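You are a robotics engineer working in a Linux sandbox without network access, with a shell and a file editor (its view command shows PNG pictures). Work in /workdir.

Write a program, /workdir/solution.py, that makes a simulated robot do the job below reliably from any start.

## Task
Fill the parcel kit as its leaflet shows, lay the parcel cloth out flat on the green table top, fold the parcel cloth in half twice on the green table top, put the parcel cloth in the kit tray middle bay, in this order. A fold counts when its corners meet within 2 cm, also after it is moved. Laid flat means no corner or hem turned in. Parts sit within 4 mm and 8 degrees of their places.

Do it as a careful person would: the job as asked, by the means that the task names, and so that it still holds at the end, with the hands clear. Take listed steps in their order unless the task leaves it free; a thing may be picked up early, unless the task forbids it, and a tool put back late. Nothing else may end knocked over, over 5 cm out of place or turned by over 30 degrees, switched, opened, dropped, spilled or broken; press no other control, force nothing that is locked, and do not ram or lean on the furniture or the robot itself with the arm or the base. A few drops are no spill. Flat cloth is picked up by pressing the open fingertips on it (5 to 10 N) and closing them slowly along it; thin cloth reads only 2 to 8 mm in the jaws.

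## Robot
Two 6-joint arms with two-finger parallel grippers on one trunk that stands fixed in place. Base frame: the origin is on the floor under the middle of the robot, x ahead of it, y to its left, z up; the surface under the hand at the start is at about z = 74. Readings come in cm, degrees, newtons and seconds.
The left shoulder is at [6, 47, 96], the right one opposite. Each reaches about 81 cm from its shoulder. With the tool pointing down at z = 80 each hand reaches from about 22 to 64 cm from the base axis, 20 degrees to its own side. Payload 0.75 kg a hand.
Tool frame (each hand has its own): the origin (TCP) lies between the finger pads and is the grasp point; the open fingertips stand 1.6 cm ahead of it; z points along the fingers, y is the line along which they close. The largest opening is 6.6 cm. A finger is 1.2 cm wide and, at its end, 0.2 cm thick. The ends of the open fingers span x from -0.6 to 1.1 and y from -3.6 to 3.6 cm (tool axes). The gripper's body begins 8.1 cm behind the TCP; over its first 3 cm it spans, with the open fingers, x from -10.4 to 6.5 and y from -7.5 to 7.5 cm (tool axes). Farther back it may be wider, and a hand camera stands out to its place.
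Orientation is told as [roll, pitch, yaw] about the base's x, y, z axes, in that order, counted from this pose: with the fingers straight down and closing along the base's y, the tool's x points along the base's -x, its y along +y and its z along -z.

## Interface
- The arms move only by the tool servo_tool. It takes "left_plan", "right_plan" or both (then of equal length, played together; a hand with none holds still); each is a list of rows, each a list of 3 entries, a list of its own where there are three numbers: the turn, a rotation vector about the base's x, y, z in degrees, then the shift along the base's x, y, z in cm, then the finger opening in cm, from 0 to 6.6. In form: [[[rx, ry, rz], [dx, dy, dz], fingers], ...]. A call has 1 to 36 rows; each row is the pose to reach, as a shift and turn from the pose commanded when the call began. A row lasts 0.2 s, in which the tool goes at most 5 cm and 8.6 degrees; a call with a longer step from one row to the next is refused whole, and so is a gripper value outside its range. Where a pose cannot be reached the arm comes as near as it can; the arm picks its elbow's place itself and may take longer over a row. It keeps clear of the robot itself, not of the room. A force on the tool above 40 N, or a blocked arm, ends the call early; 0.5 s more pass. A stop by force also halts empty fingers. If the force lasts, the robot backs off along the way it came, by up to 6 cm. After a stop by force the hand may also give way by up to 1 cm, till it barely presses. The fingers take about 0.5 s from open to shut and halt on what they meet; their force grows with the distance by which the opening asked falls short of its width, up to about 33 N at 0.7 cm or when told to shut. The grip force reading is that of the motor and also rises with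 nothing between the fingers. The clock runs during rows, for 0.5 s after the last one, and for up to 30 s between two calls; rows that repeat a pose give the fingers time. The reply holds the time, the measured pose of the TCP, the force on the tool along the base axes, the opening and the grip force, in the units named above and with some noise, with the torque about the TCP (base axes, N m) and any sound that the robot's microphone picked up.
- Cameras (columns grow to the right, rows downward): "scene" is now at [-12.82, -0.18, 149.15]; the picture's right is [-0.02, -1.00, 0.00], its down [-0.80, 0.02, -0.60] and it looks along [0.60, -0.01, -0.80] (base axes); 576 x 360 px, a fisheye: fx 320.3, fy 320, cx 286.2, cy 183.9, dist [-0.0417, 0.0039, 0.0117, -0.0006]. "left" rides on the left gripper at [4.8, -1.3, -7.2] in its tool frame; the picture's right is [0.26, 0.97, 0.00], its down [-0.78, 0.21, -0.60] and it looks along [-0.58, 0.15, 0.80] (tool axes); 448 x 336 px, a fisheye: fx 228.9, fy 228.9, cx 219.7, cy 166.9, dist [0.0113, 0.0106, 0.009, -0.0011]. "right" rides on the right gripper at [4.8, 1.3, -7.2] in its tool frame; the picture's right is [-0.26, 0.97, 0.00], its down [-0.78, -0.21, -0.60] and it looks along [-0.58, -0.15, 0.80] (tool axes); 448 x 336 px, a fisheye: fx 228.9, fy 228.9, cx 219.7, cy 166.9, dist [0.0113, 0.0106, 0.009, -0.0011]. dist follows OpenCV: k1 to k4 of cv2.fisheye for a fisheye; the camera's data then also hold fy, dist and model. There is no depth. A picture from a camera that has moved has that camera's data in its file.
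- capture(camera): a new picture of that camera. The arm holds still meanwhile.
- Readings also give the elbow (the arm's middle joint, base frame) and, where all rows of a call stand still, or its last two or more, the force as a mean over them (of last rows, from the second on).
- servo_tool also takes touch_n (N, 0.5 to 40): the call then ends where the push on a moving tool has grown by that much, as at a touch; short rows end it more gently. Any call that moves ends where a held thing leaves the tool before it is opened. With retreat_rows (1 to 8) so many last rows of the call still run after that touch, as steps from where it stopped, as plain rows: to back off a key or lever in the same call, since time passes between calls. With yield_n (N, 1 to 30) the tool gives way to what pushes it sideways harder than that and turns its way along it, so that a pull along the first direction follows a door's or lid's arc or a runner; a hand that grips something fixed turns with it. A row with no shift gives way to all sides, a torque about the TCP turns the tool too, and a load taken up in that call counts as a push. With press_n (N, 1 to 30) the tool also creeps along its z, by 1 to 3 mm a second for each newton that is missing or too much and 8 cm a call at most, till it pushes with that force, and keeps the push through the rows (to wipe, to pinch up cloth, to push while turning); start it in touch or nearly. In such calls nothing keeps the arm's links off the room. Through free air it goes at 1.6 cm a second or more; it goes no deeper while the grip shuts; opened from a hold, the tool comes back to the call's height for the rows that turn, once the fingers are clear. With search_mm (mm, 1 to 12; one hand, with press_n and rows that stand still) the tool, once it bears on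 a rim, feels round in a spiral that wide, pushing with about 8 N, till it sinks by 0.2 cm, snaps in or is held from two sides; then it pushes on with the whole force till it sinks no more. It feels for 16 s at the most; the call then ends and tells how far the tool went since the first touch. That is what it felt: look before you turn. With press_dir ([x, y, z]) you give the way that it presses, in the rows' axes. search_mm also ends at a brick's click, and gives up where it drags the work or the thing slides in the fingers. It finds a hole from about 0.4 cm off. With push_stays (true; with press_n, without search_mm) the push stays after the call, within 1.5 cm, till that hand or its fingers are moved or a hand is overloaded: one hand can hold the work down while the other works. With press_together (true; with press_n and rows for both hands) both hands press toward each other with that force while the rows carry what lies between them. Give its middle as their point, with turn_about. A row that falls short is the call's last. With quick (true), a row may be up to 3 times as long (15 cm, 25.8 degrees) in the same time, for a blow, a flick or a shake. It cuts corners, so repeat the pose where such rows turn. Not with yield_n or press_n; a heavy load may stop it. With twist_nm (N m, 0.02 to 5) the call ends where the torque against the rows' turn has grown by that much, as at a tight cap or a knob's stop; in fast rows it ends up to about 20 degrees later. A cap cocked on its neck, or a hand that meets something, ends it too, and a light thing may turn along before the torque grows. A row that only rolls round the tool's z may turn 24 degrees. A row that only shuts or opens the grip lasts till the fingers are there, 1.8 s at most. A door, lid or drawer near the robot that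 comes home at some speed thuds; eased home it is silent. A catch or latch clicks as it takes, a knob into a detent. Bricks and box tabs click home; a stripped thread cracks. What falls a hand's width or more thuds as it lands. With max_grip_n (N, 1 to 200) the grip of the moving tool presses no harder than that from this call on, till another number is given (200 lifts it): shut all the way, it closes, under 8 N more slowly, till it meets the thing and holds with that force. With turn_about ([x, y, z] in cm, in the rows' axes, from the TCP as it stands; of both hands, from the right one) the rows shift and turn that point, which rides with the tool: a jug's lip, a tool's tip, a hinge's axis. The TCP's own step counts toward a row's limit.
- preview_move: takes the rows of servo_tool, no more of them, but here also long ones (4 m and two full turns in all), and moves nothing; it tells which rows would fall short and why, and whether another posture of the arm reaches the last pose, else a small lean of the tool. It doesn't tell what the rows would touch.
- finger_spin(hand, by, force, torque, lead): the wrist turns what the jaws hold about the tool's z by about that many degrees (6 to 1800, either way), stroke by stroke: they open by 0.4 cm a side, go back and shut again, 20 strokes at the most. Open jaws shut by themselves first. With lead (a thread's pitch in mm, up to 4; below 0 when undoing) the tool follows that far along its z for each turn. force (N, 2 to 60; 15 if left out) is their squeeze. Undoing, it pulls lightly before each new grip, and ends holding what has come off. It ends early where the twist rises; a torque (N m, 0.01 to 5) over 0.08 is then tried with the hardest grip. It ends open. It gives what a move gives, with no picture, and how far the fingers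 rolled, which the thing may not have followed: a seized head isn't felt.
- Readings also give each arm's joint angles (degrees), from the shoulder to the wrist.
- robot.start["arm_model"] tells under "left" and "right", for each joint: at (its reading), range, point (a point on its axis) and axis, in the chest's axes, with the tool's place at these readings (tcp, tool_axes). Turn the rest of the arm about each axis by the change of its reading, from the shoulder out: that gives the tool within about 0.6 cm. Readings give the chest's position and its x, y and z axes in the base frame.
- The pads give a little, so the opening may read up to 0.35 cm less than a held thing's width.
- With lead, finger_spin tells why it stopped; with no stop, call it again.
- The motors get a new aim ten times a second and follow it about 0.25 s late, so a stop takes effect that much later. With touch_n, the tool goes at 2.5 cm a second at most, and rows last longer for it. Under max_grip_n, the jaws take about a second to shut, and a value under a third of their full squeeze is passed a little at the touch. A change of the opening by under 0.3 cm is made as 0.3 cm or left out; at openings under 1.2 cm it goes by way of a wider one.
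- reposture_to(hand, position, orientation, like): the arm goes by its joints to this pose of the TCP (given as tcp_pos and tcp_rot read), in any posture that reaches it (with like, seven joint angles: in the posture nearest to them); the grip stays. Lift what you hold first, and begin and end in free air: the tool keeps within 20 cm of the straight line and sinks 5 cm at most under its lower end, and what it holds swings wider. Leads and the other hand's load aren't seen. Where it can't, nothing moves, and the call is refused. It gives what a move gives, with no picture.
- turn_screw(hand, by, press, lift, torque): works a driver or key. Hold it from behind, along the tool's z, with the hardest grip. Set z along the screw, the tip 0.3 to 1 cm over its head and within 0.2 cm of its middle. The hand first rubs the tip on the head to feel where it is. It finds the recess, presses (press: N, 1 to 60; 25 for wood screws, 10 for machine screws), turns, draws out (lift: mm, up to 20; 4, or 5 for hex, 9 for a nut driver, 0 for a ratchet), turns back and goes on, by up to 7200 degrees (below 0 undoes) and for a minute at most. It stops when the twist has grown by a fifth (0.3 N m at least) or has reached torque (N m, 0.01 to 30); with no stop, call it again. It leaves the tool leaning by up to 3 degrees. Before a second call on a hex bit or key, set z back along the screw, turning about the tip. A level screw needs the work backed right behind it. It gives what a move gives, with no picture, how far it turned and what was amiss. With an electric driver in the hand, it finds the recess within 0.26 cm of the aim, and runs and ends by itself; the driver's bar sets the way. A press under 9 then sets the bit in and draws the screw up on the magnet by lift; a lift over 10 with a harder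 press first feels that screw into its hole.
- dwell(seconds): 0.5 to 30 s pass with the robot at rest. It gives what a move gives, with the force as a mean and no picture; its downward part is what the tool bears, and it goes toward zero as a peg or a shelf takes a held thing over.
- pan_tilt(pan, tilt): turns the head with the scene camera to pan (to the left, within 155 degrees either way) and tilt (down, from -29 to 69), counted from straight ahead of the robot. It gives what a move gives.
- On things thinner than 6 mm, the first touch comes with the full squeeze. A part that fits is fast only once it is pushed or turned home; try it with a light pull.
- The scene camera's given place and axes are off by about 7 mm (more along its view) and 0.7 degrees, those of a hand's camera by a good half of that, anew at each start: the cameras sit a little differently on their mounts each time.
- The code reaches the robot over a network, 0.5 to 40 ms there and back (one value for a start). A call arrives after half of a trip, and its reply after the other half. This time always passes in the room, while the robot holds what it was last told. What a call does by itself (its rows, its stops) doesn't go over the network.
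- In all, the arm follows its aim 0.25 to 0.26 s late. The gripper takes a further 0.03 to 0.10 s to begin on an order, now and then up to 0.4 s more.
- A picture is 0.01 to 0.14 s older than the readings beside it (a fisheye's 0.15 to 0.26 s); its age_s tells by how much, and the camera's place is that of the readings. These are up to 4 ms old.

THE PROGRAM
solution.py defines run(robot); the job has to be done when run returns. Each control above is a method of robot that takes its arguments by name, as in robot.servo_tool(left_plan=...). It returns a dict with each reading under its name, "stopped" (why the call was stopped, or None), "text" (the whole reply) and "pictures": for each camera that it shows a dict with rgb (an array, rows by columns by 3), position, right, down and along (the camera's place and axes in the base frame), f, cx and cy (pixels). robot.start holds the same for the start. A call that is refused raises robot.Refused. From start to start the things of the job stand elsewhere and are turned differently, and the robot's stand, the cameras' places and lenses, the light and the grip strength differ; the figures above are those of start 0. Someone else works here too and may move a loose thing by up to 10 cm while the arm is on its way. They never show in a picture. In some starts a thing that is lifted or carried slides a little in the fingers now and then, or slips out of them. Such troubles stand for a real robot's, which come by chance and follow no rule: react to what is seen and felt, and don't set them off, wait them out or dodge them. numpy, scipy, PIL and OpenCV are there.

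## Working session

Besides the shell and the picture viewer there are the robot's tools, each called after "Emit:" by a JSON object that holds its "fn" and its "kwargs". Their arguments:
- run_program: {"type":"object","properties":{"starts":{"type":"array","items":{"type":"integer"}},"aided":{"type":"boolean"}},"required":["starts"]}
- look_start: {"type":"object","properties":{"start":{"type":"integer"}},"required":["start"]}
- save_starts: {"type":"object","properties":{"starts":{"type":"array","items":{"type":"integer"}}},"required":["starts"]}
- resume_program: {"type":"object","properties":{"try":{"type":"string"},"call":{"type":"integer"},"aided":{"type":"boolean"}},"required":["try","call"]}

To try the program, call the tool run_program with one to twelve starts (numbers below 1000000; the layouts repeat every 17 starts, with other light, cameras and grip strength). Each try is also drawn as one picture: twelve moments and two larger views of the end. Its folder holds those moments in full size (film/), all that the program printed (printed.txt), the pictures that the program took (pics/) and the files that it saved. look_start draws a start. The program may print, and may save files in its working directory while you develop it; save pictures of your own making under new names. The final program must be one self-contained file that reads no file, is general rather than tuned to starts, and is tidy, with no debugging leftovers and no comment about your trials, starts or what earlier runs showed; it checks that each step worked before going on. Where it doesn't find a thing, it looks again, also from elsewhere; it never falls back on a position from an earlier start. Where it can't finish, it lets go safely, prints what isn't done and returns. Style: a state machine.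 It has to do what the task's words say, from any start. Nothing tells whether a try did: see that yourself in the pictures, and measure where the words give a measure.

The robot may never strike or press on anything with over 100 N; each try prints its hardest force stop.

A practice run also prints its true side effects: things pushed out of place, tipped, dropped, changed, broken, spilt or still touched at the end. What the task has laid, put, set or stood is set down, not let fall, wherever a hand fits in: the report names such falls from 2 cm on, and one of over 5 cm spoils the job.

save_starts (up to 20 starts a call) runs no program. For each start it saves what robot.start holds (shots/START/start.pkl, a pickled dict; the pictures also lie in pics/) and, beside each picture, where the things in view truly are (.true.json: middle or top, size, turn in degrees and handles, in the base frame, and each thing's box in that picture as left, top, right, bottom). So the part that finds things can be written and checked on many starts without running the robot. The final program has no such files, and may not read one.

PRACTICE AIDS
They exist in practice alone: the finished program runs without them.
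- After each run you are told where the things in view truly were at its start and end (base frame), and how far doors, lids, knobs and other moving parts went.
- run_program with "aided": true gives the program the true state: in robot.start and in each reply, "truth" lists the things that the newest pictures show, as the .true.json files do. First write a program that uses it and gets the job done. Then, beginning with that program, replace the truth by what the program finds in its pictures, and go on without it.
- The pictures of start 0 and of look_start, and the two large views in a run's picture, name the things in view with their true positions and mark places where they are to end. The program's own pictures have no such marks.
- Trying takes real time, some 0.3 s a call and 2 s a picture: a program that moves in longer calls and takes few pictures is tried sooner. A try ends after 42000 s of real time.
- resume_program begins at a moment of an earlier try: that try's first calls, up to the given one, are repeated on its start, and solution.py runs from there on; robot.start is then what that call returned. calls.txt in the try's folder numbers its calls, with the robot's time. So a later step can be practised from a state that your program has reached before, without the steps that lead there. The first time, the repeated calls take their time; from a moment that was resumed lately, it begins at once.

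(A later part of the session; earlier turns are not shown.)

Emit:
{"fn": "run_program", "kwargs": {"starts": [145,147,148,162,165,146,151,141,136,137,138,139], "aided": true}}

```text
start 145: the program ran to its end; ended at 493 s after 252 calls; force stops 0; side effects: none; picture: runs/030_start145/film.png
truly, at the start (base frame, cm): black foam block middle [39.8, 39.0, 76.0], turned -128.0 degrees; pink foam block middle [40.4, 19.7, 76.0], turned -96.0 degrees; thread reel middle [48.9, 9.9, 77.1], turned 78.0 degrees; gum bottle middle [37.4, -6.2, 77.9], turned 77.0 degrees; gum bottle middle [50.2, -22.4, 77.9], turned 64.0 degrees; thread reel middle [41.6, 9.4, 77.1], turned 179.0 degrees; candle middle [25.7, 10.6, 78.2], turned -56.0 degrees; wax stick middle [25.2, -4.3, 74.8], turned -90.0 degrees; parcel seal middle [40.7, -17.0, 78.2], turned -89.0 degrees; wax stick middle [32.6, 2.6, 74.8], turned -96.0 degrees; candle middle [41.1, -24.7, 78.2], turned -102.0 degrees; parcel cloth middle [48.9, -4.5, 75.9], its own corners [[39.8, -1.4, 74.1], [52.1, 0.6, 74.1], [63.4, -6.4, 74.1], [46.3, -16.3, 74.1]], 28% lying open; green table top top [52.0, -10.0, 74.0], turned -90.0 degrees; kit tray middle bay top [39.0, -43.0, 74.4], turned -90.0 degrees; kit tray middle [39.0, -43.0, 75.5], turned -90.0 degrees; parcel kit leaflet middle [66.9, 23.3, 87.3], turned -86.0 degrees
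truly, at the end (base frame, cm): black foam block middle [39.2, -30.7, 76.4], turned -91.0 degrees; pink foam block middle [38.9, -55.6, 76.4], turned 89.0 degrees; thread reel middle [48.2, -30.9, 77.5], turned 42.0 degrees; gum bottle middle [42.2, -30.7, 78.3], turned 46.0 degrees; gum bottle middle [36.1, -30.7, 78.3], turned 48.0 degrees; thread reel middle [30.2, -30.5, 77.5], turned -167.0 degrees; candle middle [29.5, -55.4, 78.6], turned -146.0 degrees; wax stick middle [25.2, -4.3, 74.8], turned -90.0 degrees; parcel seal middle [40.7, -17.0, 78.2], turned -89.0 degrees; wax stick middle [32.6, 2.6, 74.8], turned -96.0 degrees; candle middle [48.2, -55.6, 78.6], turned -144.0 degrees; parcel cloth middle [48.9, -4.5, 75.9], its own corners [[39.8, -1.4, 74.1], [52.1, 0.6, 74.1], [63.4, -6.4, 74.1], [46.3, -16.3, 74.1]], 28% lying open; green table top top [52.0, -10.0, 74.0], turned -90.0 degrees; kit tray middle bay top [39.0, -43.1, 74.4], turned -91.0 degrees; kit tray middle [39.0, -43.1, 75.5], turned -91.0 degrees; foam corner middle [13.6, 87.0, 75.8], turned -90.0 degrees
take: the fingers shut to 0.0 cm, not on the pink foam block
take: EXCEPTION TypeError('tuple indices must be integers or slices, not tuple')
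take: EXCEPTION TypeError('tuple indices must be integers or slices, not tuple')
take: EXCEPTION TypeError('tuple indices must be integers or slices, not tuple')
take: EXCEPTION TypeError('tuple indices must be integers or slices, not tuple')
take: EXCEPTION TypeError('tuple indices must be integers or slices, not tuple')
take: EXCEPTION TypeError('tuple indices must be integers or slices, not tuple')
take: EXCEPTION TypeError('tuple indices must be integers or slices, not tuple')
Not done: the wax stick is not in its place; the wax stick is not in its place; the parcel seal is not in its place; the cloth is not laid flat; its first fold is not made; its second fold is not made; it is not in the middle bay

start 147: the program ran to its end; ended at 457 s after 238 calls; force stops 0; side effects: none; picture: runs/030_start147/film.png
truly, at the start (base frame, cm): black foam block middle [33.5, 30.0, 76.0], turned -90.0 degrees; pink foam block middle [36.2, 21.1, 76.0], turned 98.0 degrees; thread reel middle [32.5, 5.2, 77.1], turned -93.0 degrees; gum bottle middle [29.4, -13.0, 77.9], turned -72.0 degrees; gum bottle middle [45.1, 9.7, 77.9], turned -1.0 degrees; thread reel middle [24.0, 37.1, 77.1], turned -99.0 degrees; candle middle [27.5, 9.8, 78.2], turned -103.0 degrees; wax stick middle [21.8, 3.1, 74.8], turned -106.0 degrees; parcel seal middle [41.5, -20.5, 78.2], turned -51.0 degrees; wax stick middle [27.5, -4.1, 74.8], turned -104.0 degrees; candle middle [37.5, -10.3, 78.2], turned -121.0 degrees; parcel cloth middle [46.1, -7.1, 75.7], its own corners [[36.6, -1.2, 74.1], [50.0, -3.1, 74.1], [62.5, -6.7, 74.1], [42.9, -20.1, 74.1]], 31% lying open; green table top top [47.0, -10.0, 74.0], turned -90.0 degrees; kit tray middle bay top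 [34.0, -43.0, 74.4], turned -90.0 degrees; kit tray middle [34.0, -43.0, 75.5], turned -90.0 degrees; parcel kit leaflet middle [62.6, 28.1, 87.3], turned -96.0 degrees
truly, at the end (base frame, cm): black foam block middle [33.6, -30.6, 76.4], turned 90.0 degrees; pink foam block middle [33.8, -55.5, 76.4], turned -90.0 degrees; thread reel middle [42.6, -30.5, 77.5], turned -142.0 degrees; gum bottle middle [36.5, -30.5, 78.3], turned -132.0 degrees; gum bottle middle [30.5, -30.6, 78.3], turned -77.0 degrees; thread reel middle [24.6, -30.6, 77.5], turned -129.0 degrees; candle middle [24.3, -55.6, 78.6], turned -133.0 degrees; wax stick middle [21.8, 3.1, 74.8], turned -106.0 degrees; parcel seal middle [41.5, -20.5, 78.2], turned -51.0 degrees; wax stick middle [27.5, -4.1, 74.8], turned -104.0 degrees; candle middle [43.2, -55.4, 78.6], turned 179.0 degrees; parcel cloth middle [46.1, -7.1, 75.7], its own corners [[36.6, -1.2, 74.1], [50.0, -3.1, 74.1], [62.5, -6.7, 74.1], [42.9, -20.1, 74.1]], 31% lying open; kit tray middle bay top [33.7, -43.1, 74.4], turned -90.0 degrees; kit tray middle [33.7, -43.1, 75.5], turned -90.0 degrees; folded orange t-shirt middle [30.1, 89.2, 77.5], turned -89.0 degrees; folded orange t-shirt middle [29.7, 88.8, 75.4], turned -91.0 degrees
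take: EXCEPTION TypeError('tuple indices must be integers or slices, not tuple')
take: EXCEPTION TypeError('tuple indices must be integers or slices, not tuple')
take: EXCEPTION TypeError('tuple indices must be integers or slices, not tuple')
take: EXCEPTION TypeError('tuple indices must be integers or slices, not tuple')
take: EXCEPTION TypeError('tuple indices must be integers or slices, not tuple')
take: EXCEPTION TypeError('tuple indices must be integers or slices, not tuple')
take: EXCEPTION TypeError('tuple indices must be integers or slices, not tuple')
Not done: the wax stick is not in its place; the wax stick is not in its place; the parcel seal is not in its place; the cloth is not laid flat; its first fold is not made; its second fold is not made; it is not in the middle bay

start 148: the program ran to its end; ended at 459 s after 239 calls; force stops 0; side effects: none; picture: runs/030_start148/film.png
truly, at the start (base frame, cm): black foam block middle [45.0, 39.2, 76.0], turned -116.0 degrees; pink foam block middle [42.1, 23.9, 76.0], turned 91.0 degrees; thread reel middle [30.2, 8.1, 77.1], turned 162.0 degrees; gum bottle middle [25.1, -11.0, 77.9], turned -71.0 degrees; gum bottle middle [31.2, 15.9, 77.9], turned 106.0 degrees; thread reel middle [48.7, 12.5, 77.1], turned -43.0 degrees; candle middle [40.6, 12.1, 78.2], turned -106.0 degrees; wax stick middle [37.6, 1.9, 74.8], turned -92.0 degrees; parcel seal middle [50.5, -19.6, 78.2], turned -143.0 degrees; wax stick middle [33.3, -5.6, 74.8], turned -87.0 degrees; candle middle [38.4, -19.1, 78.2], turned -88.0 degrees; parcel cloth middle [54.6, -5.9, 75.7], its own corners [[46.3, 1.2, 74.1], [58.4, -0.5, 74.1], [68.8, -11.8, 74.1], [47.3, -19.0, 74.1]], 33% lying open; green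 table top top [52.0, -10.0, 74.0], turned -90.0 degrees; kit tray middle bay top [39.0, -43.0, 74.4], turned -90.0 degrees; kit tray middle [39.0, -43.0, 75.5], turned -90.0 degrees; parcel kit leaflet middle [69.0, 31.0, 87.3], turned -91.0 degrees
truly, at the end (base frame, cm): black foam block middle [38.2, -30.6, 76.4], turned 90.0 degrees; pink foam block middle [38.2, -55.5, 76.4], turned -90.0 degrees; thread reel middle [47.2, -30.7, 77.5], turned 117.0 degrees; gum bottle middle [41.3, -30.6, 78.3], turned -132.0 degrees; gum bottle middle [35.1, -30.6, 78.3], turned 16.0 degrees; thread reel middle [29.2, -30.7, 77.5], turned -102.0 degrees; candle middle [28.8, -55.4, 78.6], turned 102.0 degrees; wax stick middle [37.6, 1.9, 74.8], turned -92.0 degrees; parcel seal middle [50.5, -19.6, 78.2], turned -143.0 degrees; wax stick middle [33.3, -5.6, 74.8], turned -87.0 degrees; candle middle [47.5, -55.5, 78.6], turned -133.0 degrees; parcel cloth middle [54.6, -5.9, 75.7], its own corners [[46.3, 1.2, 74.1], [58.4, -0.5, 74.1], [68.8, -11.8, 74.1], [47.3, -19.0, 74.1]], 33% lying open; green table top top [52.0, -10.0, 74.0], turned -90.0 degrees; kit tray middle bay top [38.2, -43.1, 74.4], turned -90.0 degrees; kit tray middle [38.2, -43.1, 75.5], turned -90.0 degrees; foam corner middle [13.6, 87.0, 75.8], turned -90.0 degrees
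take: EXCEPTION TypeError('tuple indices must be integers or slices, not tuple')
take: EXCEPTION TypeError('tuple indices must be integers or slices, not tuple')
take: EXCEPTION TypeError('tuple indices must be integers or slices, not tuple')
take: EXCEPTION TypeError('tuple indices must be integers or slices, not tuple')
take: EXCEPTION TypeError('tuple indices must be integers or slices, not tuple')
take: EXCEPTION TypeError('tuple indices must be integers or slices, not tuple')
take: EXCEPTION TypeError('tuple indices must be integers or slices, not tuple')
Not done: the wax stick is not in its place; the wax stick is not in its place; the parcel seal is not in its place; the cloth is not laid flat; its first fold is not made; its second fold is not made; it is not in the middle bay

start 162: the program ran to its end; ended at 460 s after 237 calls; force stops 0; side effects: none; picture: runs/030_start162/film.png
truly, at the start (base frame, cm): black foam block middle [39.8, 39.0, 76.0], turned -128.0 degrees; pink foam block middle [40.4, 19.7, 76.0], turned -96.0 degrees; thread reel middle [48.9, 9.9, 77.1], turned 78.0 degrees; gum bottle middle [37.4, -6.2, 77.9], turned 77.0 degrees; gum bottle middle [50.2, -22.4, 77.9], turned 64.0 degrees; thread reel middle [41.6, 9.4, 77.1], turned 179.0 degrees; candle middle [25.7, 10.6, 78.2], turned -56.0 degrees; wax stick middle [25.2, -4.3, 74.8], turned -90.0 degrees; parcel seal middle [40.7, -17.1, 78.2], turned -89.0 degrees; wax stick middle [32.6, 2.6, 74.8], turned -96.0 degrees; candle middle [41.1, -24.7, 78.2], turned -102.0 degrees; parcel cloth middle [48.9, -4.5, 75.9], its own corners [[39.8, -1.4, 74.1], [52.1, 0.6, 74.1], [63.4, -6.4, 74.1], [46.3, -16.3, 74.1]], 28% lying open; kit tray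 middle bay top [39.0, -43.0, 74.4], turned -90.0 degrees; kit tray middle [39.0, -43.0, 75.5], turned -90.0 degrees; parcel kit leaflet middle [66.9, 23.3, 87.3], turned -86.0 degrees
truly, at the end (base frame, cm): black foam block middle [38.6, -30.7, 76.4], turned -90.0 degrees; pink foam block middle [38.5, -55.6, 76.4], turned 90.0 degrees; thread reel middle [47.7, -30.9, 77.5], turned 50.0 degrees; gum bottle middle [41.6, -30.8, 78.3], turned 46.0 degrees; gum bottle middle [35.7, -30.7, 78.3], turned 34.0 degrees; thread reel middle [29.5, -30.7, 77.5], turned -167.0 degrees; candle middle [29.0, -55.6, 78.6], turned -146.0 degrees; wax stick middle [25.2, -4.3, 74.8], turned -90.0 degrees; parcel seal middle [40.7, -17.1, 78.2], turned -89.0 degrees; wax stick middle [32.6, 2.6, 74.8], turned -96.0 degrees; candle middle [47.9, -55.7, 78.6], turned -147.0 degrees; parcel cloth middle [48.9, -4.5, 75.9], its own corners [[39.8, -1.4, 74.1], [52.1, 0.6, 74.1], [63.4, -6.4, 74.1], [46.3, -16.3, 74.1]], 28% lying open; green table top top [52.0, -10.0, 74.0], turned -90.0 degrees; kit tray middle bay top [38.6, -43.2, 74.4], turned -90.0 degrees; kit tray middle [38.6, -43.2, 75.5], turned -90.0 degrees; foam corner middle [13.6, 87.0, 75.8], turned -90.0 degrees
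take: EXCEPTION TypeError('tuple indices must be integers or slices, not tuple')
take: EXCEPTION TypeError('tuple indices must be integers or slices, not tuple')
take: EXCEPTION TypeError('tuple indices must be integers or slices, not tuple')
take: EXCEPTION TypeError('tuple indices must be integers or slices, not tuple')
take: EXCEPTION TypeError('tuple indices must be integers or slices, not tuple')
take: EXCEPTION TypeError('tuple indices must be integers or slices, not tuple')
take: EXCEPTION TypeError('tuple indices must be integers or slices, not tuple')
Not done: the wax stick is not in its place; the wax stick is not in its place; the parcel seal is not in its place; the cloth is not laid flat; its first fold is not made; its second fold is not made; it is not in the middle bay

start 165: the program ran to its end; ended at 445 s after 228 calls; force stops 0; side effects: none; picture: runs/030_start165/film.png
truly, at the start (base frame, cm): black foam block middle [45.0, 39.2, 76.0], turned -116.0 degrees; pink foam block middle [42.1, 23.9, 76.0], turned 91.0 degrees; thread reel middle [30.2, 8.1, 77.1], turned 162.0 degrees; gum bottle middle [25.1, -11.0, 77.9], turned -71.0 degrees; gum bottle middle [31.2, 15.9, 77.9], turned 106.0 degrees; thread reel middle [48.7, 12.5, 77.1], turned -43.0 degrees; candle middle [40.6, 12.1, 78.2], turned -106.0 degrees; wax stick middle [37.6, 1.9, 74.8], turned -92.0 degrees; parcel seal middle [50.5, -19.6, 78.2], turned -143.0 degrees; wax stick middle [33.3, -5.6, 74.8], turned -87.0 degrees; candle middle [38.4, -19.1, 78.2], turned -88.0 degrees; parcel cloth middle [54.6, -5.9, 75.7], its own corners [[46.3, 1.2, 74.1], [58.4, -0.5, 74.1], [68.8, -11.8, 74.1], [47.3, -19.0, 74.1]], 33% lying open; green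 table top top [52.0, -10.0, 74.0], turned -90.0 degrees; kit tray middle bay top [39.0, -43.0, 74.4], turned -90.0 degrees; kit tray middle [39.0, -43.0, 75.5], turned -90.0 degrees
truly, at the end (base frame, cm): black foam block middle [38.6, -30.6, 76.4], turned 90.0 degrees; pink foam block middle [38.8, -55.6, 76.4], turned -90.0 degrees; thread reel middle [47.6, -30.7, 77.5], turned 115.0 degrees; gum bottle middle [41.5, -30.6, 78.3], turned -117.0 degrees; gum bottle middle [35.6, -30.6, 78.3], turned 15.0 degrees; thread reel middle [29.5, -30.7, 77.5], turned -102.0 degrees; candle middle [29.3, -55.5, 78.6], turned -123.0 degrees; wax stick middle [37.6, 1.9, 74.8], turned -92.0 degrees; parcel seal middle [50.5, -19.6, 78.2], turned -143.0 degrees; wax stick middle [33.3, -5.6, 74.8], turned -87.0 degrees; candle middle [48.1, -55.5, 78.6], turned -147.0 degrees; parcel cloth middle [54.6, -5.9, 75.7], its own corners [[46.3, 1.2, 74.1], [58.4, -0.5, 74.1], [68.8, -11.8, 74.1], [47.3, -19.0, 74.1]], 33% lying open; green table top top [52.0, -10.0, 74.0], turned -90.0 degrees; kit tray middle bay top [38.7, -43.2, 74.4], turned -90.0 degrees; kit tray middle [38.7, -43.2, 75.5], turned -90.0 degrees; foam corner middle [13.6, 87.0, 75.8], turned -90.0 degrees
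take: EXCEPTION TypeError('tuple indices must be integers or slices, not tuple')
take: EXCEPTION TypeError('tuple indices must be integers or slices, not tuple')
take: EXCEPTION TypeError('tuple indices must be integers or slices, not tuple')
take: EXCEPTION TypeError('tuple indices must be integers or slices, not tuple')
take: EXCEPTION TypeError('tuple indices must be integers or slices, not tuple')
take: EXCEPTION TypeError('tuple indices must be integers or slices, not tuple')
take: EXCEPTION TypeError('tuple indices must be integers or slices, not tuple')
Not done: the wax stick is not in its place; the wax stick is not in its place; the parcel seal is not in its place; the cloth is not laid flat; its first fold is not made; its second fold is not made; it is not in the middle bay

start 146: the program ran to its end; ended at 405 s after 209 calls; force stops 0; side effects: none; picture: runs/030_start146/film.png
truly, at the start (base frame, cm): black foam block middle [36.9, 42.2, 76.0], turned -90.0 degrees; pink foam block middle [40.4, 28.0, 76.0], turned -75.0 degrees; thread reel middle [33.0, 11.0, 77.1], turned -89.0 degrees; gum bottle middle [22.5, -8.9, 77.9], turned -84.0 degrees; gum bottle middle [34.9, -7.2, 77.9], turned -25.0 degrees; thread reel middle [39.2, 11.1, 77.1], turned -3.0 degrees; candle middle [28.4, 18.7, 78.2], turned -121.0 degrees; wax stick middle [20.1, 1.2, 74.8], turned -77.0 degrees; parcel seal middle [37.1, -13.6, 78.2], turned -10.0 degrees; wax stick middle [26.3, 2.9, 74.8], turned -93.0 degrees; candle middle [30.5, -17.2, 78.2], turned -72.0 degrees; parcel cloth middle [46.1, -1.8, 75.7], its own corners [[36.4, 4.2, 74.1], [49.3, 4.1, 74.1], [62.0, -5.9, 74.1], [39.8, -15.1, 74.1]], 34% lying open; green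 table top top [47.0, -5.0, 74.0], turned -90.0 degrees; kit tray middle bay top [34.0, -38.0, 74.4], turned -90.0 degrees; kit tray middle [34.0, -38.0, 75.5], turned -90.0 degrees; parcel kit leaflet middle [64.6, 28.2, 87.3], turned -89.0 degrees
truly, at the end (base frame, cm): black foam block middle [34.0, -25.6, 76.4], turned 89.0 degrees; pink foam block middle [33.3, -50.7, 76.4], turned -91.0 degrees; thread reel middle [43.0, -25.8, 77.5], turned -120.0 degrees; gum bottle middle [37.0, -25.7, 78.3], turned -114.0 degrees; gum bottle middle [31.0, -25.6, 78.3], turned 4.0 degrees; thread reel middle [25.0, -25.4, 77.5], turned 41.0 degrees; candle middle [42.8, -50.9, 78.6], turned -167.0 degrees; wax stick middle [20.1, 1.2, 74.8], turned -77.0 degrees; parcel seal middle [37.1, -13.6, 78.2], turned -10.0 degrees; wax stick middle [26.3, 2.9, 74.8], turned -93.0 degrees; candle middle [23.8, -50.4, 78.6], turned -133.0 degrees; parcel cloth middle [46.1, -1.8, 75.7], its own corners [[36.4, 4.2, 74.1], [49.3, 4.1, 74.1], [62.0, -5.9, 74.1], [39.8, -15.1, 74.1]], 34% lying open; green table top top [47.0, -5.0, 74.0], turned -90.0 degrees; kit tray middle bay top [33.6, -38.1, 74.4], turned -91.0 degrees; kit tray middle [33.6, -38.1, 75.5], turned -91.0 degrees
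take: EXCEPTION TypeError('tuple indices must be integers or slices, not tuple')
take: EXCEPTION TypeError('tuple indices must be integers or slices, not tuple')
take: EXCEPTION TypeError('tuple indices must be integers or slices, not tuple')
take: EXCEPTION TypeError('tuple indices must be integers or slices, not tuple')
take: EXCEPTION TypeError('tuple indices must be integers or slices, not tuple')
take: EXCEPTION TypeError('tuple indices must be integers or slices, not tuple')
take: EXCEPTION TypeError('tuple indices must be integers or slices, not tuple')
Not done: the wax stick is not in its place; the wax stick is not in its place; the parcel seal is not in its place; the cloth is not laid flat; its first fold is not made; its second fold is not made; it is not in the middle bay

start 151: the program ran to its end; ended at 460 s after 248 calls; force stops 0; side effects: none; picture: runs/030_start151/film.png
truly, at the start (base frame, cm): black foam block middle [33.5, 23.7, 76.0], turned -89.0 degrees; pink foam block middle [33.8, 16.5, 76.0], turned -91.0 degrees; thread reel middle [43.5, 37.5, 77.1], turned -130.0 degrees; gum bottle middle [21.9, 7.8, 77.9], turned -46.0 degrees; gum bottle middle [38.7, -25.7, 77.9], turned 80.0 degrees; thread reel middle [44.3, 1.6, 77.1], turned -8.0 degrees; candle middle [23.2, 2.6, 78.2], turned -62.0 degrees; wax stick middle [20.0, -5.3, 74.8], turned -95.0 degrees; parcel seal middle [45.1, -27.8, 78.2], turned 179.0 degrees; wax stick middle [29.5, -16.0, 74.8], turned -128.0 degrees; candle middle [39.1, -19.0, 78.2], turned -69.0 degrees; parcel cloth middle [43.3, -11.6, 75.9], its own corners [[33.7, -7.9, 74.1], [47.0, -3.4, 74.3], [58.7, -14.0, 74.1], [45.5, -15.8, 75.9]], 26% lying open; green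 table top top [47.0, -15.0, 74.0], turned -90.0 degrees; kit tray middle bay top [34.0, -48.0, 74.4], turned -90.0 degrees; kit tray middle [34.0, -48.0, 75.5], turned -90.0 degrees; parcel kit leaflet middle [66.9, 27.0, 87.3], turned -90.0 degrees
truly, at the end (base frame, cm): black foam block middle [33.4, -35.8, 76.4], turned 91.0 degrees; pink foam block middle [34.0, -60.7, 76.4], turned 91.0 degrees; thread reel middle [24.5, -35.9, 77.5], turned 170.0 degrees; gum bottle middle [30.4, -35.8, 78.3], turned -74.0 degrees; gum bottle middle [36.4, -35.9, 78.3], turned 111.0 degrees; thread reel middle [42.5, -35.7, 77.5], turned -23.0 degrees; candle middle [24.5, -60.8, 78.6], turned -167.0 degrees; wax stick middle [20.0, -5.3, 74.8], turned -95.0 degrees; parcel seal middle [45.1, -27.8, 78.2], turned 179.0 degrees; wax stick middle [29.5, -16.0, 74.8], turned -128.0 degrees; candle middle [43.3, -60.6, 78.6], turned -128.0 degrees; parcel cloth middle [43.3, -11.6, 75.9], its own corners [[33.7, -7.9, 74.1], [47.0, -3.4, 74.3], [58.7, -14.0, 74.1], [45.5, -15.8, 75.9]], 26% lying open; green table top top [47.0, -15.0, 74.0], turned -90.0 degrees; kit tray middle bay top [33.7, -48.2, 74.4], turned -89.0 degrees; kit tray middle [33.7, -48.2, 75.5], turned -89.0 degrees; folded orange t-shirt middle [30.1, 84.2, 77.5], turned -89.0 degrees
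take: EXCEPTION TypeError('tuple indices must be integers or slices, not tuple')
take: EXCEPTION TypeError('tuple indices must be integers or slices, not tuple')
take: EXCEPTION TypeError('tuple indices must be integers or slices, not tuple')
take: EXCEPTION TypeError('tuple indices must be integers or slices, not tuple')
take: EXCEPTION TypeError('tuple indices must be integers or slices, not tuple')
take: EXCEPTION TypeError('tuple indices must be integers or slices, not tuple')
take: EXCEPTION TypeError('tuple indices must be integers or slices, not tuple')
Not done: the wax stick is not in its place; the wax stick is not in its place; the parcel seal is not in its place; the cloth is not laid flat; its first fold is not made; its second fold is not made; it is not in the middle bay

start 141: the program ran to its end; ended at 456 s after 240 calls; force stops 0; side effects: none; picture: runs/030_start141/film.png
truly, at the start (base frame, cm): black foam block middle [33.0, 23.9, 76.0], turned -80.0 degrees; pink foam block middle [32.8, 12.7, 76.0], turned -84.0 degrees; thread reel middle [30.7, 2.5, 77.1], turned 83.0 degrees; gum bottle middle [22.6, -16.5, 77.9], turned -58.0 degrees; gum bottle middle [24.3, -25.6, 77.9], turned 27.0 degrees; thread reel middle [37.9, 34.9, 77.1], turned 47.0 degrees; candle middle [27.1, -5.0, 78.2], turned -80.0 degrees; wax stick middle [20.2, -2.3, 74.8], turned -81.0 degrees; parcel seal middle [38.4, -29.4, 78.2], turned 10.0 degrees; wax stick middle [32.7, -18.0, 74.8], turned -103.0 degrees; candle middle [28.3, -17.1, 78.2], turned -99.0 degrees; parcel cloth middle [46.9, -6.4, 76.0], its own corners [[37.2, -3.4, 74.1], [48.6, 1.3, 75.8], [61.5, -9.3, 74.1], [43.2, -18.3, 74.1]], 27% lying open; green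 table top top [47.0, -15.0, 74.0], turned -90.0 degrees; kit tray middle bay top [34.0, -48.0, 74.4], turned -90.0 degrees; kit tray middle [34.0, -48.0, 75.5], turned -90.0 degrees; parcel kit leaflet middle [59.1, 18.5, 87.3], turned -94.0 degrees
truly, at the end (base frame, cm): black foam block middle [33.5, -35.7, 76.4], turned -91.0 degrees; pink foam block middle [33.2, -60.5, 76.4], turned 89.0 degrees; thread reel middle [24.6, -35.5, 77.5], turned 37.0 degrees; gum bottle middle [36.5, -35.7, 78.3], turned -73.0 degrees; gum bottle middle [30.5, -35.6, 78.3], turned -3.0 degrees; thread reel middle [42.5, -35.8, 77.5], turned -43.0 degrees; candle middle [23.8, -60.3, 78.6], turned 175.0 degrees; wax stick middle [20.2, -2.3, 74.8], turned -81.0 degrees; parcel seal middle [38.4, -29.4, 78.2], turned 10.0 degrees; wax stick middle [32.7, -18.0, 74.8], turned -103.0 degrees; candle middle [42.6, -60.6, 78.6], turned -174.0 degrees; parcel cloth middle [46.9, -6.4, 76.0], its own corners [[37.2, -3.4, 74.1], [48.6, 1.3, 75.8], [61.5, -9.3, 74.1], [43.2, -18.3, 74.1]], 27% lying open; green table top top [47.0, -15.0, 74.0], turned -90.0 degrees; kit tray middle bay top [33.3, -48.1, 74.4], turned -91.0 degrees; kit tray middle [33.3, -48.1, 75.5], turned -91.0 degrees; folded orange t-shirt middle [30.1, 84.2, 77.5], turned -89.0 degrees
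take: the fingers shut to 1.4 cm, not on the black foam block
take: EXCEPTION TypeError('tuple indices must be integers or slices, not tuple')
take: EXCEPTION TypeError('tuple indices must be integers or slices, not tuple')
take: EXCEPTION TypeError('tuple indices must be integers or slices, not tuple')
take: EXCEPTION TypeError('tuple indices must be integers or slices, not tuple')
take: EXCEPTION TypeError('tuple indices must be integers or slices, not tuple')
take: EXCEPTION TypeError('tuple indices must be integers or slices, not tuple')
take: EXCEPTION TypeError('tuple indices must be integers or slices, not tuple')
Not done: the wax stick is not in its place; the wax stick is not in its place; the parcel seal is not in its place; the cloth is not laid flat; its first fold is not made; its second fold is not made; it is not in the middle bay

start 136: the program ran to its end; ended at 529 s after 272 calls; force stops 0; side effects: none; picture: runs/030_start136/film.png
truly, at the start (base frame, cm): black foam block middle [31.9, 47.0, 76.0], turned 25.0 degrees; pink foam block middle [37.4, 27.6, 76.0], turned -78.0 degrees; thread reel middle [31.7, 17.3, 77.1], turned -95.0 degrees; gum bottle middle [49.0, -13.1, 77.9], turned -147.0 degrees; gum bottle middle [25.4, 0.3, 77.9], turned 121.0 degrees; thread reel middle [44.3, 42.9, 77.1], turned 8.0 degrees; candle middle [20.9, 21.1, 78.2], turned -86.0 degrees; wax stick middle [23.5, 11.9, 74.8], turned -105.0 degrees; parcel seal middle [37.6, 17.2, 78.2], turned 145.0 degrees; wax stick middle [32.1, -0.3, 74.8], turned -114.0 degrees; candle middle [42.1, -8.7, 78.2], turned -118.0 degrees; parcel cloth middle [46.1, 7.1, 75.7], its own corners [[35.1, 14.5, 74.1], [46.9, 14.5, 74.1],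 [61.2, 4.0, 74.1], [42.1, -6.3, 74.1]], 32% lying open; green table top top [47.0, 0.0, 74.0], turned -90.0 degrees; kit tray middle bay top [34.0, -33.0, 74.4], turned -90.0 degrees; kit tray middle [34.0, -33.0, 75.5], turned -90.0 degrees; parcel kit leaflet middle [62.2, 37.2, 87.3], turned -89.0 degrees
truly, at the end (base frame, cm): black foam block middle [32.4, -20.5, 76.4], turned 91.0 degrees; pink foam block middle [33.0, -45.4, 76.4], turned 92.0 degrees; thread reel middle [23.5, -20.7, 77.5], turned -29.0 degrees; gum bottle middle [35.4, -20.4, 78.3], turned -130.0 degrees; gum bottle middle [29.4, -20.6, 78.3], turned 90.0 degrees; thread reel middle [41.4, -20.3, 77.5], turned -79.0 degrees; candle middle [23.6, -45.7, 78.6], turned -39.0 degrees; wax stick middle [23.5, 11.9, 74.8], turned -105.0 degrees; parcel seal middle [37.6, 17.2, 78.2], turned 145.0 degrees; wax stick middle [32.1, -0.3, 74.8], turned -114.0 degrees; candle middle [42.3, -45.2, 78.6], turned -160.0 degrees; parcel cloth middle [46.1, 7.1, 75.7], its own corners [[35.1, 14.5, 74.1], [46.9, 14.5, 74.1], [61.2, 4.0, 74.1], [42.1, -6.3, 74.1]], 32% lying open; green table top top [47.0, 0.0, 74.0], turned -90.0 degrees; kit tray middle bay top [32.8, -32.9, 74.4], turned -89.0 degrees; kit tray middle [32.8, -32.9, 75.5], turned -89.0 degrees
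seat: a move was stopped: stopped in row 5 (right hand): the held thing left the tool; the commanded pose is now the measured one
take: EXCEPTION TypeError('tuple indices must be integers or slices, not tuple')
take: EXCEPTION TypeError('tuple indices must be integers or slices, not tuple')
take: EXCEPTION TypeError('tuple indices must be integers or slices, not tuple')
take: EXCEPTION TypeError('tuple indices must be integers or slices, not tuple')
take: EXCEPTION TypeError('tuple indices must be integers or slices, not tuple')
take: EXCEPTION TypeError('tuple indices must be integers or slices, not tuple')
take: EXCEPTION TypeError('tuple indices must be integers or slices, not tuple')
Not done: the wax stick is not in its place; the wax stick is not in its place; the parcel seal is not in its place; the cloth is not laid flat; its first fold is not made; its second fold is not made; it is not in the middle bay

start 137: the program ran to its end; ended at 483 s after 250 calls; force stops 0; side effects: none; picture: runs/030_start137/film.png
truly, at the start (base frame, cm): black foam block middle [43.4, 33.8, 76.0], turned 112.0 degrees; pink foam block middle [38.5, 21.0, 76.0], turned -90.0 degrees; thread reel middle [47.9, 7.8, 77.1], turned 174.0 degrees; gum bottle middle [61.9, 2.1, 77.9], turned 175.0 degrees; gum bottle middle [26.3, -19.1, 77.9], turned 176.0 degrees; thread reel middle [35.5, 4.4, 77.1], turned -180.0 degrees; candle middle [48.0, 14.8, 78.2], turned -116.0 degrees; wax stick middle [29.7, -11.0, 74.8], turned -60.0 degrees; parcel seal middle [43.2, -13.5, 78.2], turned -95.0 degrees; wax stick middle [31.2, 2.0, 74.8], turned -93.0 degrees; candle middle [49.1, -23.9, 78.2], turned -61.0 degrees; parcel cloth middle [49.8,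 -8.8, 75.8], its own corners [[39.7, -5.3, 74.1], [52.9, -4.4, 74.1], [65.2, -11.8, 74.1], [43.9, -18.6, 74.1]], 29% lying open; green table top top [52.0, -10.0, 74.0], turned -90.0 degrees; kit tray middle bay top [39.0, -43.0, 74.4], turned -90.0 degrees; kit tray middle [39.0, -43.0, 75.5], turned -90.0 degrees
truly, at the end (base frame, cm): black foam block middle [38.6, -30.4, 76.4], turned 90.0 degrees; pink foam block middle [38.7, -55.5, 76.4], turned 90.0 degrees; thread reel middle [47.6, -30.4, 77.5], turned 174.0 degrees; gum bottle middle [41.5, -30.4, 78.3], turned 71.0 degrees; gum bottle middle [35.6, -30.5, 78.3], turned 177.0 degrees; thread reel middle [29.6, -30.5, 77.5], turned 166.0 degrees; candle middle [29.3, -55.4, 78.6], turned 125.0 degrees; wax stick middle [29.7, -11.0, 74.8], turned -60.0 degrees; parcel seal middle [43.2, -13.5, 78.2], turned -95.0 degrees; wax stick middle [31.2, 2.0, 74.8], turned -93.0 degrees; candle middle [48.0, -55.5, 78.6], turned -105.0 degrees; parcel cloth middle [49.8, -8.8, 75.8], its own corners [[39.7, -5.3, 74.1], [52.9, -4.4, 74.1], [65.2, -11.8, 74.1], [43.9, -18.6, 74.1]], 29% lying open; green table top top [52.0, -10.0, 74.0], turned -90.0 degrees; kit tray middle bay top [38.7, -43.0, 74.4], turned -90.0 degrees; kit tray middle [38.7, -43.0, 75.5], turned -90.0 degrees; foam corner middle [13.6, 87.0, 75.8], turned -90.0 degrees
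take: EXCEPTION TypeError('tuple indices must be integers or slices, not tuple')
take: EXCEPTION TypeError('tuple indices must be integers or slices, not tuple')
take: EXCEPTION TypeError('tuple indices must be integers or slices, not tuple')
take: EXCEPTION TypeError('tuple indices must be integers or slices, not tuple')
take: EXCEPTION TypeError('tuple indices must be integers or slices, not tuple')
take: EXCEPTION TypeError('tuple indices must be integers or slices, not tuple')
take: EXCEPTION TypeError('tuple indices must be integers or slices, not tuple')
Not done: the wax stick is not in its place; the wax stick is not in its place; the parcel seal is not in its place; the cloth is not laid flat; its first fold is not made; its second fold is not made; it is not in the middle bay

start 138: the program ran to its end; ended at 471 s after 238 calls; force stops 0; side effects: none; picture: runs/030_start138/film.png
truly, at the start (base frame, cm): black foam block middle [32.3, 42.0, 76.0], turned 111.0 degrees; pink foam block middle [33.7, 26.3, 76.0], turned -101.0 degrees; thread reel middle [33.6, 12.0, 77.1], turned -100.0 degrees; gum bottle middle [25.6, -10.5, 77.9], turned -49.0 degrees; gum bottle middle [32.4, 3.3, 77.9], turned -4.0 degrees; thread reel middle [40.3, 15.9, 77.1], turned -24.0 degrees; candle middle [33.8, 18.0, 78.2], turned -54.0 degrees; wax stick middle [21.4, 7.4, 74.8], turned -69.0 degrees; parcel seal middle [32.8, -9.0, 78.2], turned -156.0 degrees; wax stick middle [27.4, 7.0, 74.8], turned -98.0 degrees; candle middle [40.1, -18.1, 78.2], turned -63.0 degrees; parcel cloth middle [47.6, -1.3, 75.6], its own corners [[36.9, 3.0, 74.1], [51.6, 6.9, 74.1], [60.7, -6.3, 74.1], [43.6, -14.5, 74.3]], 31% lying open; green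 table top top [47.0, -5.0, 74.0], turned -90.0 degrees; kit tray middle bay top [34.0, -38.0, 74.4], turned -90.0 degrees; kit tray middle [34.0, -38.0, 75.5], turned -90.0 degrees; parcel kit leaflet middle [61.5, 32.9, 87.3], turned -91.0 degrees
truly, at the end (base frame, cm): black foam block middle [33.6, -25.6, 76.4], turned -90.0 degrees; pink foam block middle [33.8, -50.6, 76.4], turned 90.0 degrees; thread reel middle [42.7, -25.7, 77.5], turned -160.0 degrees; gum bottle middle [36.7, -25.7, 78.3], turned -78.0 degrees; gum bottle middle [30.5, -25.6, 78.3], turned -46.0 degrees; thread reel middle [24.7, -25.7, 77.5], turned -82.0 degrees; candle middle [24.5, -50.7, 78.6], turned -143.0 degrees; wax stick middle [21.4, 7.4, 74.8], turned -69.0 degrees; parcel seal middle [32.8, -9.0, 78.2], turned -156.0 degrees; wax stick middle [27.4, 7.0, 74.8], turned -98.0 degrees; candle middle [43.2, -50.6, 78.6], turned -107.0 degrees; parcel cloth middle [47.6, -1.3, 75.6], its own corners [[36.9, 3.0, 74.1], [51.6, 6.9, 74.1], [60.7, -6.3, 74.1], [43.6, -14.5, 74.3]], 31% lying open; green table top top [47.0, -5.0, 74.0], turned -90.0 degrees; kit tray middle bay top [33.7, -38.2, 74.4], turned -90.0 degrees; kit tray middle [33.7, -38.2, 75.5], turned -90.0 degrees
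take: EXCEPTION TypeError('tuple indices must be integers or slices, not tuple')
take: EXCEPTION TypeError('tuple indices must be integers or slices, not tuple')
take: EXCEPTION TypeError('tuple indices must be integers or slices, not tuple')
take: EXCEPTION TypeError('tuple indices must be integers or slices, not tuple')
take: EXCEPTION TypeError('tuple indices must be integers or slices, not tuple')
take: EXCEPTION TypeError('tuple indices must be integers or slices, not tuple')
take: EXCEPTION TypeError('tuple indices must be integers or slices, not tuple')
Not done: the wax stick is not in its place; the wax stick is not in its place; the parcel seal is not in its place; the cloth is not laid flat; its first fold is not made; its second fold is not made; it is not in the middle bay

start 139: the program ran to its end; ended at 544 s after 242 calls; force stops 0; side effects: none; picture: runs/030_start139/film.png
truly, at the start (base frame, cm): black foam block middle [38.5, 30.0, 76.0], turned -82.0 degrees; pink foam block middle [33.2, 17.3, 76.0], turned -87.0 degrees; thread reel middle [36.3, 5.9, 77.1], turned 78.0 degrees; gum bottle middle [35.8, -22.2, 77.9], turned -14.0 degrees; gum bottle middle [25.3, -24.5, 77.9], turned 9.0 degrees; thread reel middle [50.0, 10.5, 77.1], turned -76.0 degrees; candle middle [24.9, 7.0, 78.2], turned -88.0 degrees; wax stick middle [20.5, -5.8, 74.8], turned -104.0 degrees; parcel seal middle [35.0, -13.2, 78.2], turned -97.0 degrees; wax stick middle [29.3, -1.7, 74.8], turned -125.0 degrees; candle middle [34.7, -28.9, 78.2], turned -58.0 degrees; parcel cloth middle [48.1, -9.7, 75.9], its own corners [[36.3, -4.2, 74.1], [50.5, -5.1, 74.1], [65.4, -6.2, 74.1], [46.7, -25.4, 74.1]], 35% lying open; green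 table top top [47.0, -15.0, 74.0], turned -90.0 degrees; kit tray middle bay top [34.0, -48.0, 74.4], turned -90.0 degrees; kit tray middle [34.0, -48.0, 75.5], turned -90.0 degrees; parcel kit leaflet middle [63.7, 20.5, 87.3], turned -90.0 degrees
truly, at the end (base frame, cm): black foam block middle [38.5, 30.0, 76.0], turned -82.0 degrees; pink foam block middle [33.2, 17.3, 76.0], turned -87.0 degrees; thread reel middle [36.3, 5.9, 77.1], turned 78.0 degrees; gum bottle middle [35.8, -22.2, 77.9], turned -14.0 degrees; gum bottle middle [25.3, -24.5, 77.9], turned 9.0 degrees; thread reel middle [50.0, 10.5, 77.1], turned -76.0 degrees; candle middle [24.9, 7.0, 78.2], turned -88.0 degrees; parcel seal middle [35.0, -13.2, 78.2], turned -97.0 degrees; wax stick middle [29.3, -1.7, 74.8], turned -125.0 degrees; candle middle [34.7, -28.9, 78.2], turned -58.0 degrees; parcel cloth middle [48.1, -9.7, 75.9], its own corners [[36.3, -4.2, 74.1], [50.5, -5.1, 74.1], [65.4, -6.2, 74.1], [46.7, -25.4, 74.1]], 35% lying open; green table top top [47.0, -15.0, 74.0], turned -90.0 degrees; kit tray middle bay top [34.0, -48.0, 74.4], turned -90.0 degrees; kit tray middle [34.0, -48.0, 75.5], turned -90.0 degrees; folded orange t-shirt middle [30.1, 84.2, 77.5], turned -89.0 degrees; folded orange t-shirt middle [29.7, 83.8, 75.4], turned -91.0 degrees
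calibrate: the right camera's sightings do not agree
calibrate: the right camera's sightings do not agree
calibrate: the right camera's sightings do not agree
calibrate: the right camera's sightings do not agree
calibrate: the right camera's sightings do not agree
calibrate: the right camera's sightings do not agree
calibrate: the right camera's sightings do not agree
Not done: the black foam block is not in its place; the pink foam block is not in its place; the thread reel is not in its place; the thread reel is not in its place; the gum bottle is not in its place; the gum bottle is not in its place; the candle is not in its place; the candle is not in its place; the wax stick is not in its place; the wax stick is not in its place; the parcel seal is not in its place; the cloth is not laid flat; its first fold is not made; its second fold is not made; it is not in the middle bay
```

```bash
cd /workdir && grep -m1 -A22 "EXCEPTION Traceback" runs/030_start147/log.txt | cut -c1-200; grep -n "def options" -A48 src/f_kit.py
```

```text
[229 449] EXCEPTION Traceback (most recent call last):
  File "solution.py", line 3539, in g
    n = f(job); log('did', name, 'min', (time.time() - T0) / 60)
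  File "solution.py", line 3367, in take
    return self.kit.take() if self.kit.slot else "inspect"
           ~~~~~~~~~~~~~^^
  File "solution.py", line 1980, in take
    thing, (_, arm, grasp, errand) = self.choose()
                                     ~~~~~~~~~~~^^
  File "solution.py", line 1945, in choose
    for thing in self.options():
                 ~~~~~~~~~~~~^^
  File "solution.py", line 1928, in options
    cornered = [t for t in wanted if not t.standing and t.middle[0] < STAND[1, 0] + 3.3]
                                                                      ~~~~~^^^^^^
TypeError: tuple indices must be integers or slices, not tuple

[229 449] RETRY EXCEPTION TypeError('tuple indices must be integers or slices, not tuple')
[229 449] STATE recover CHECKPOINT 229 23.95 -56.30 448.80
[232 454] slab kit tray 61 0.21 P(32.52 -36.81 77.40|x -0.2|z 0.003 0.000 1.000)
[232 454] survey ()
[232 454] did recover min 25.48
[232 454] STATE take CHECKPOINT 232 23.95 -59.25 453.90
205:    def options(self):
206-        """The things for the next slot, then the same after a closer look, then those that stand in their way."""
207-        rig, finder = self.rig, self.finder
208-        loose = [t for t in finder.loose([finder.black, finder.pink] + finder.parts) if t.T is not None]
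209-        wanted = sorted((t for t in loose if t.shape is self.slot.shape),
210-                        key=lambda t: norm(t.middle - rig.right.shoulder) + 30 * (not t.standing))
211-        if not wanted:
212-            raise Retry(f"no {self.slot.shape.name} is in sight")
213-        cornered = [t for t in wanted if not t.standing and t.middle[0] < STAND[1, 0] + 3.3]
214-        yield from (t for t in wanted if t not in cornered)
215-        for thing in wanted:
216-            if thing in cornered:
217-                self.draw_clear(thing)
218-            arm = min(rig.arms, key=lambda arm: norm(arm.shoulder - thing.middle))
219-            goal = rig.viewpoint(arm, thing.middle, 24, pitches=(-15, 0, -30, 15, -45))
220-            if goal is not None:
221-                rig.park(rig.other(arm))
222-                arm.grip = OPEN
223-                rig.go(arm, goal)
224-                self.spot(arm, thing)
225-                yield thing
226-        yield from sorted((t for t in loose if t not in wanted), key=lambda t: t.distance(wanted[0].middle))[:3]
227-
228-    def choose(self):
229-        """The thing to take next, and its plan."""
230-        for thing in self.options():
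231-            plan = self.plan(thing)
232-            log('plan', thing.shape.name, thing.T, plan[0], plan[1] and plan[1].name, plan[2:])  # DBG
233-            if plan[1]:
234-                return thing, plan
235-        raise Retry(f"no hand can get at the {self.slot.shape.name}")
236-
237-    # ------------------------------------------------------------ taking
238-
239-    def draw_clear(self, thing):
240-        """Drags a lying part away from the robot's stand, with the fingertips on its top."""
241-        hands = Hands(self.rig, thing)
242-        way = thing.middle + thing.shape.profile[0, 1] * Z + np.outer((0, 2.5, 5), X)
243-        _, plan = min((hands.plan({arm: Touch.skid(way, np.full(3, heading(way[0] - arm.shoulder) + 90), 0, 30)})
244-                       for arm in self.rig.arms), key=lambda entry: entry[0])
245-        log('draw clear', plan and list(plan[0].values()))  # DBG
246-        if plan:
247-            hands.hover(plan[0], dict.fromkeys(plan[0], 0))
248-            hands.drag(plan, 5)
249-            thing.T = shifted(thing.T, way[-1] - way[0])
250-
251-    def spot(self, arm, thing):
252-        """Measures with this hand's camera where a thing on the table is now."""
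253-        finder, view = self.finder, self.rig.picture(arm)
```

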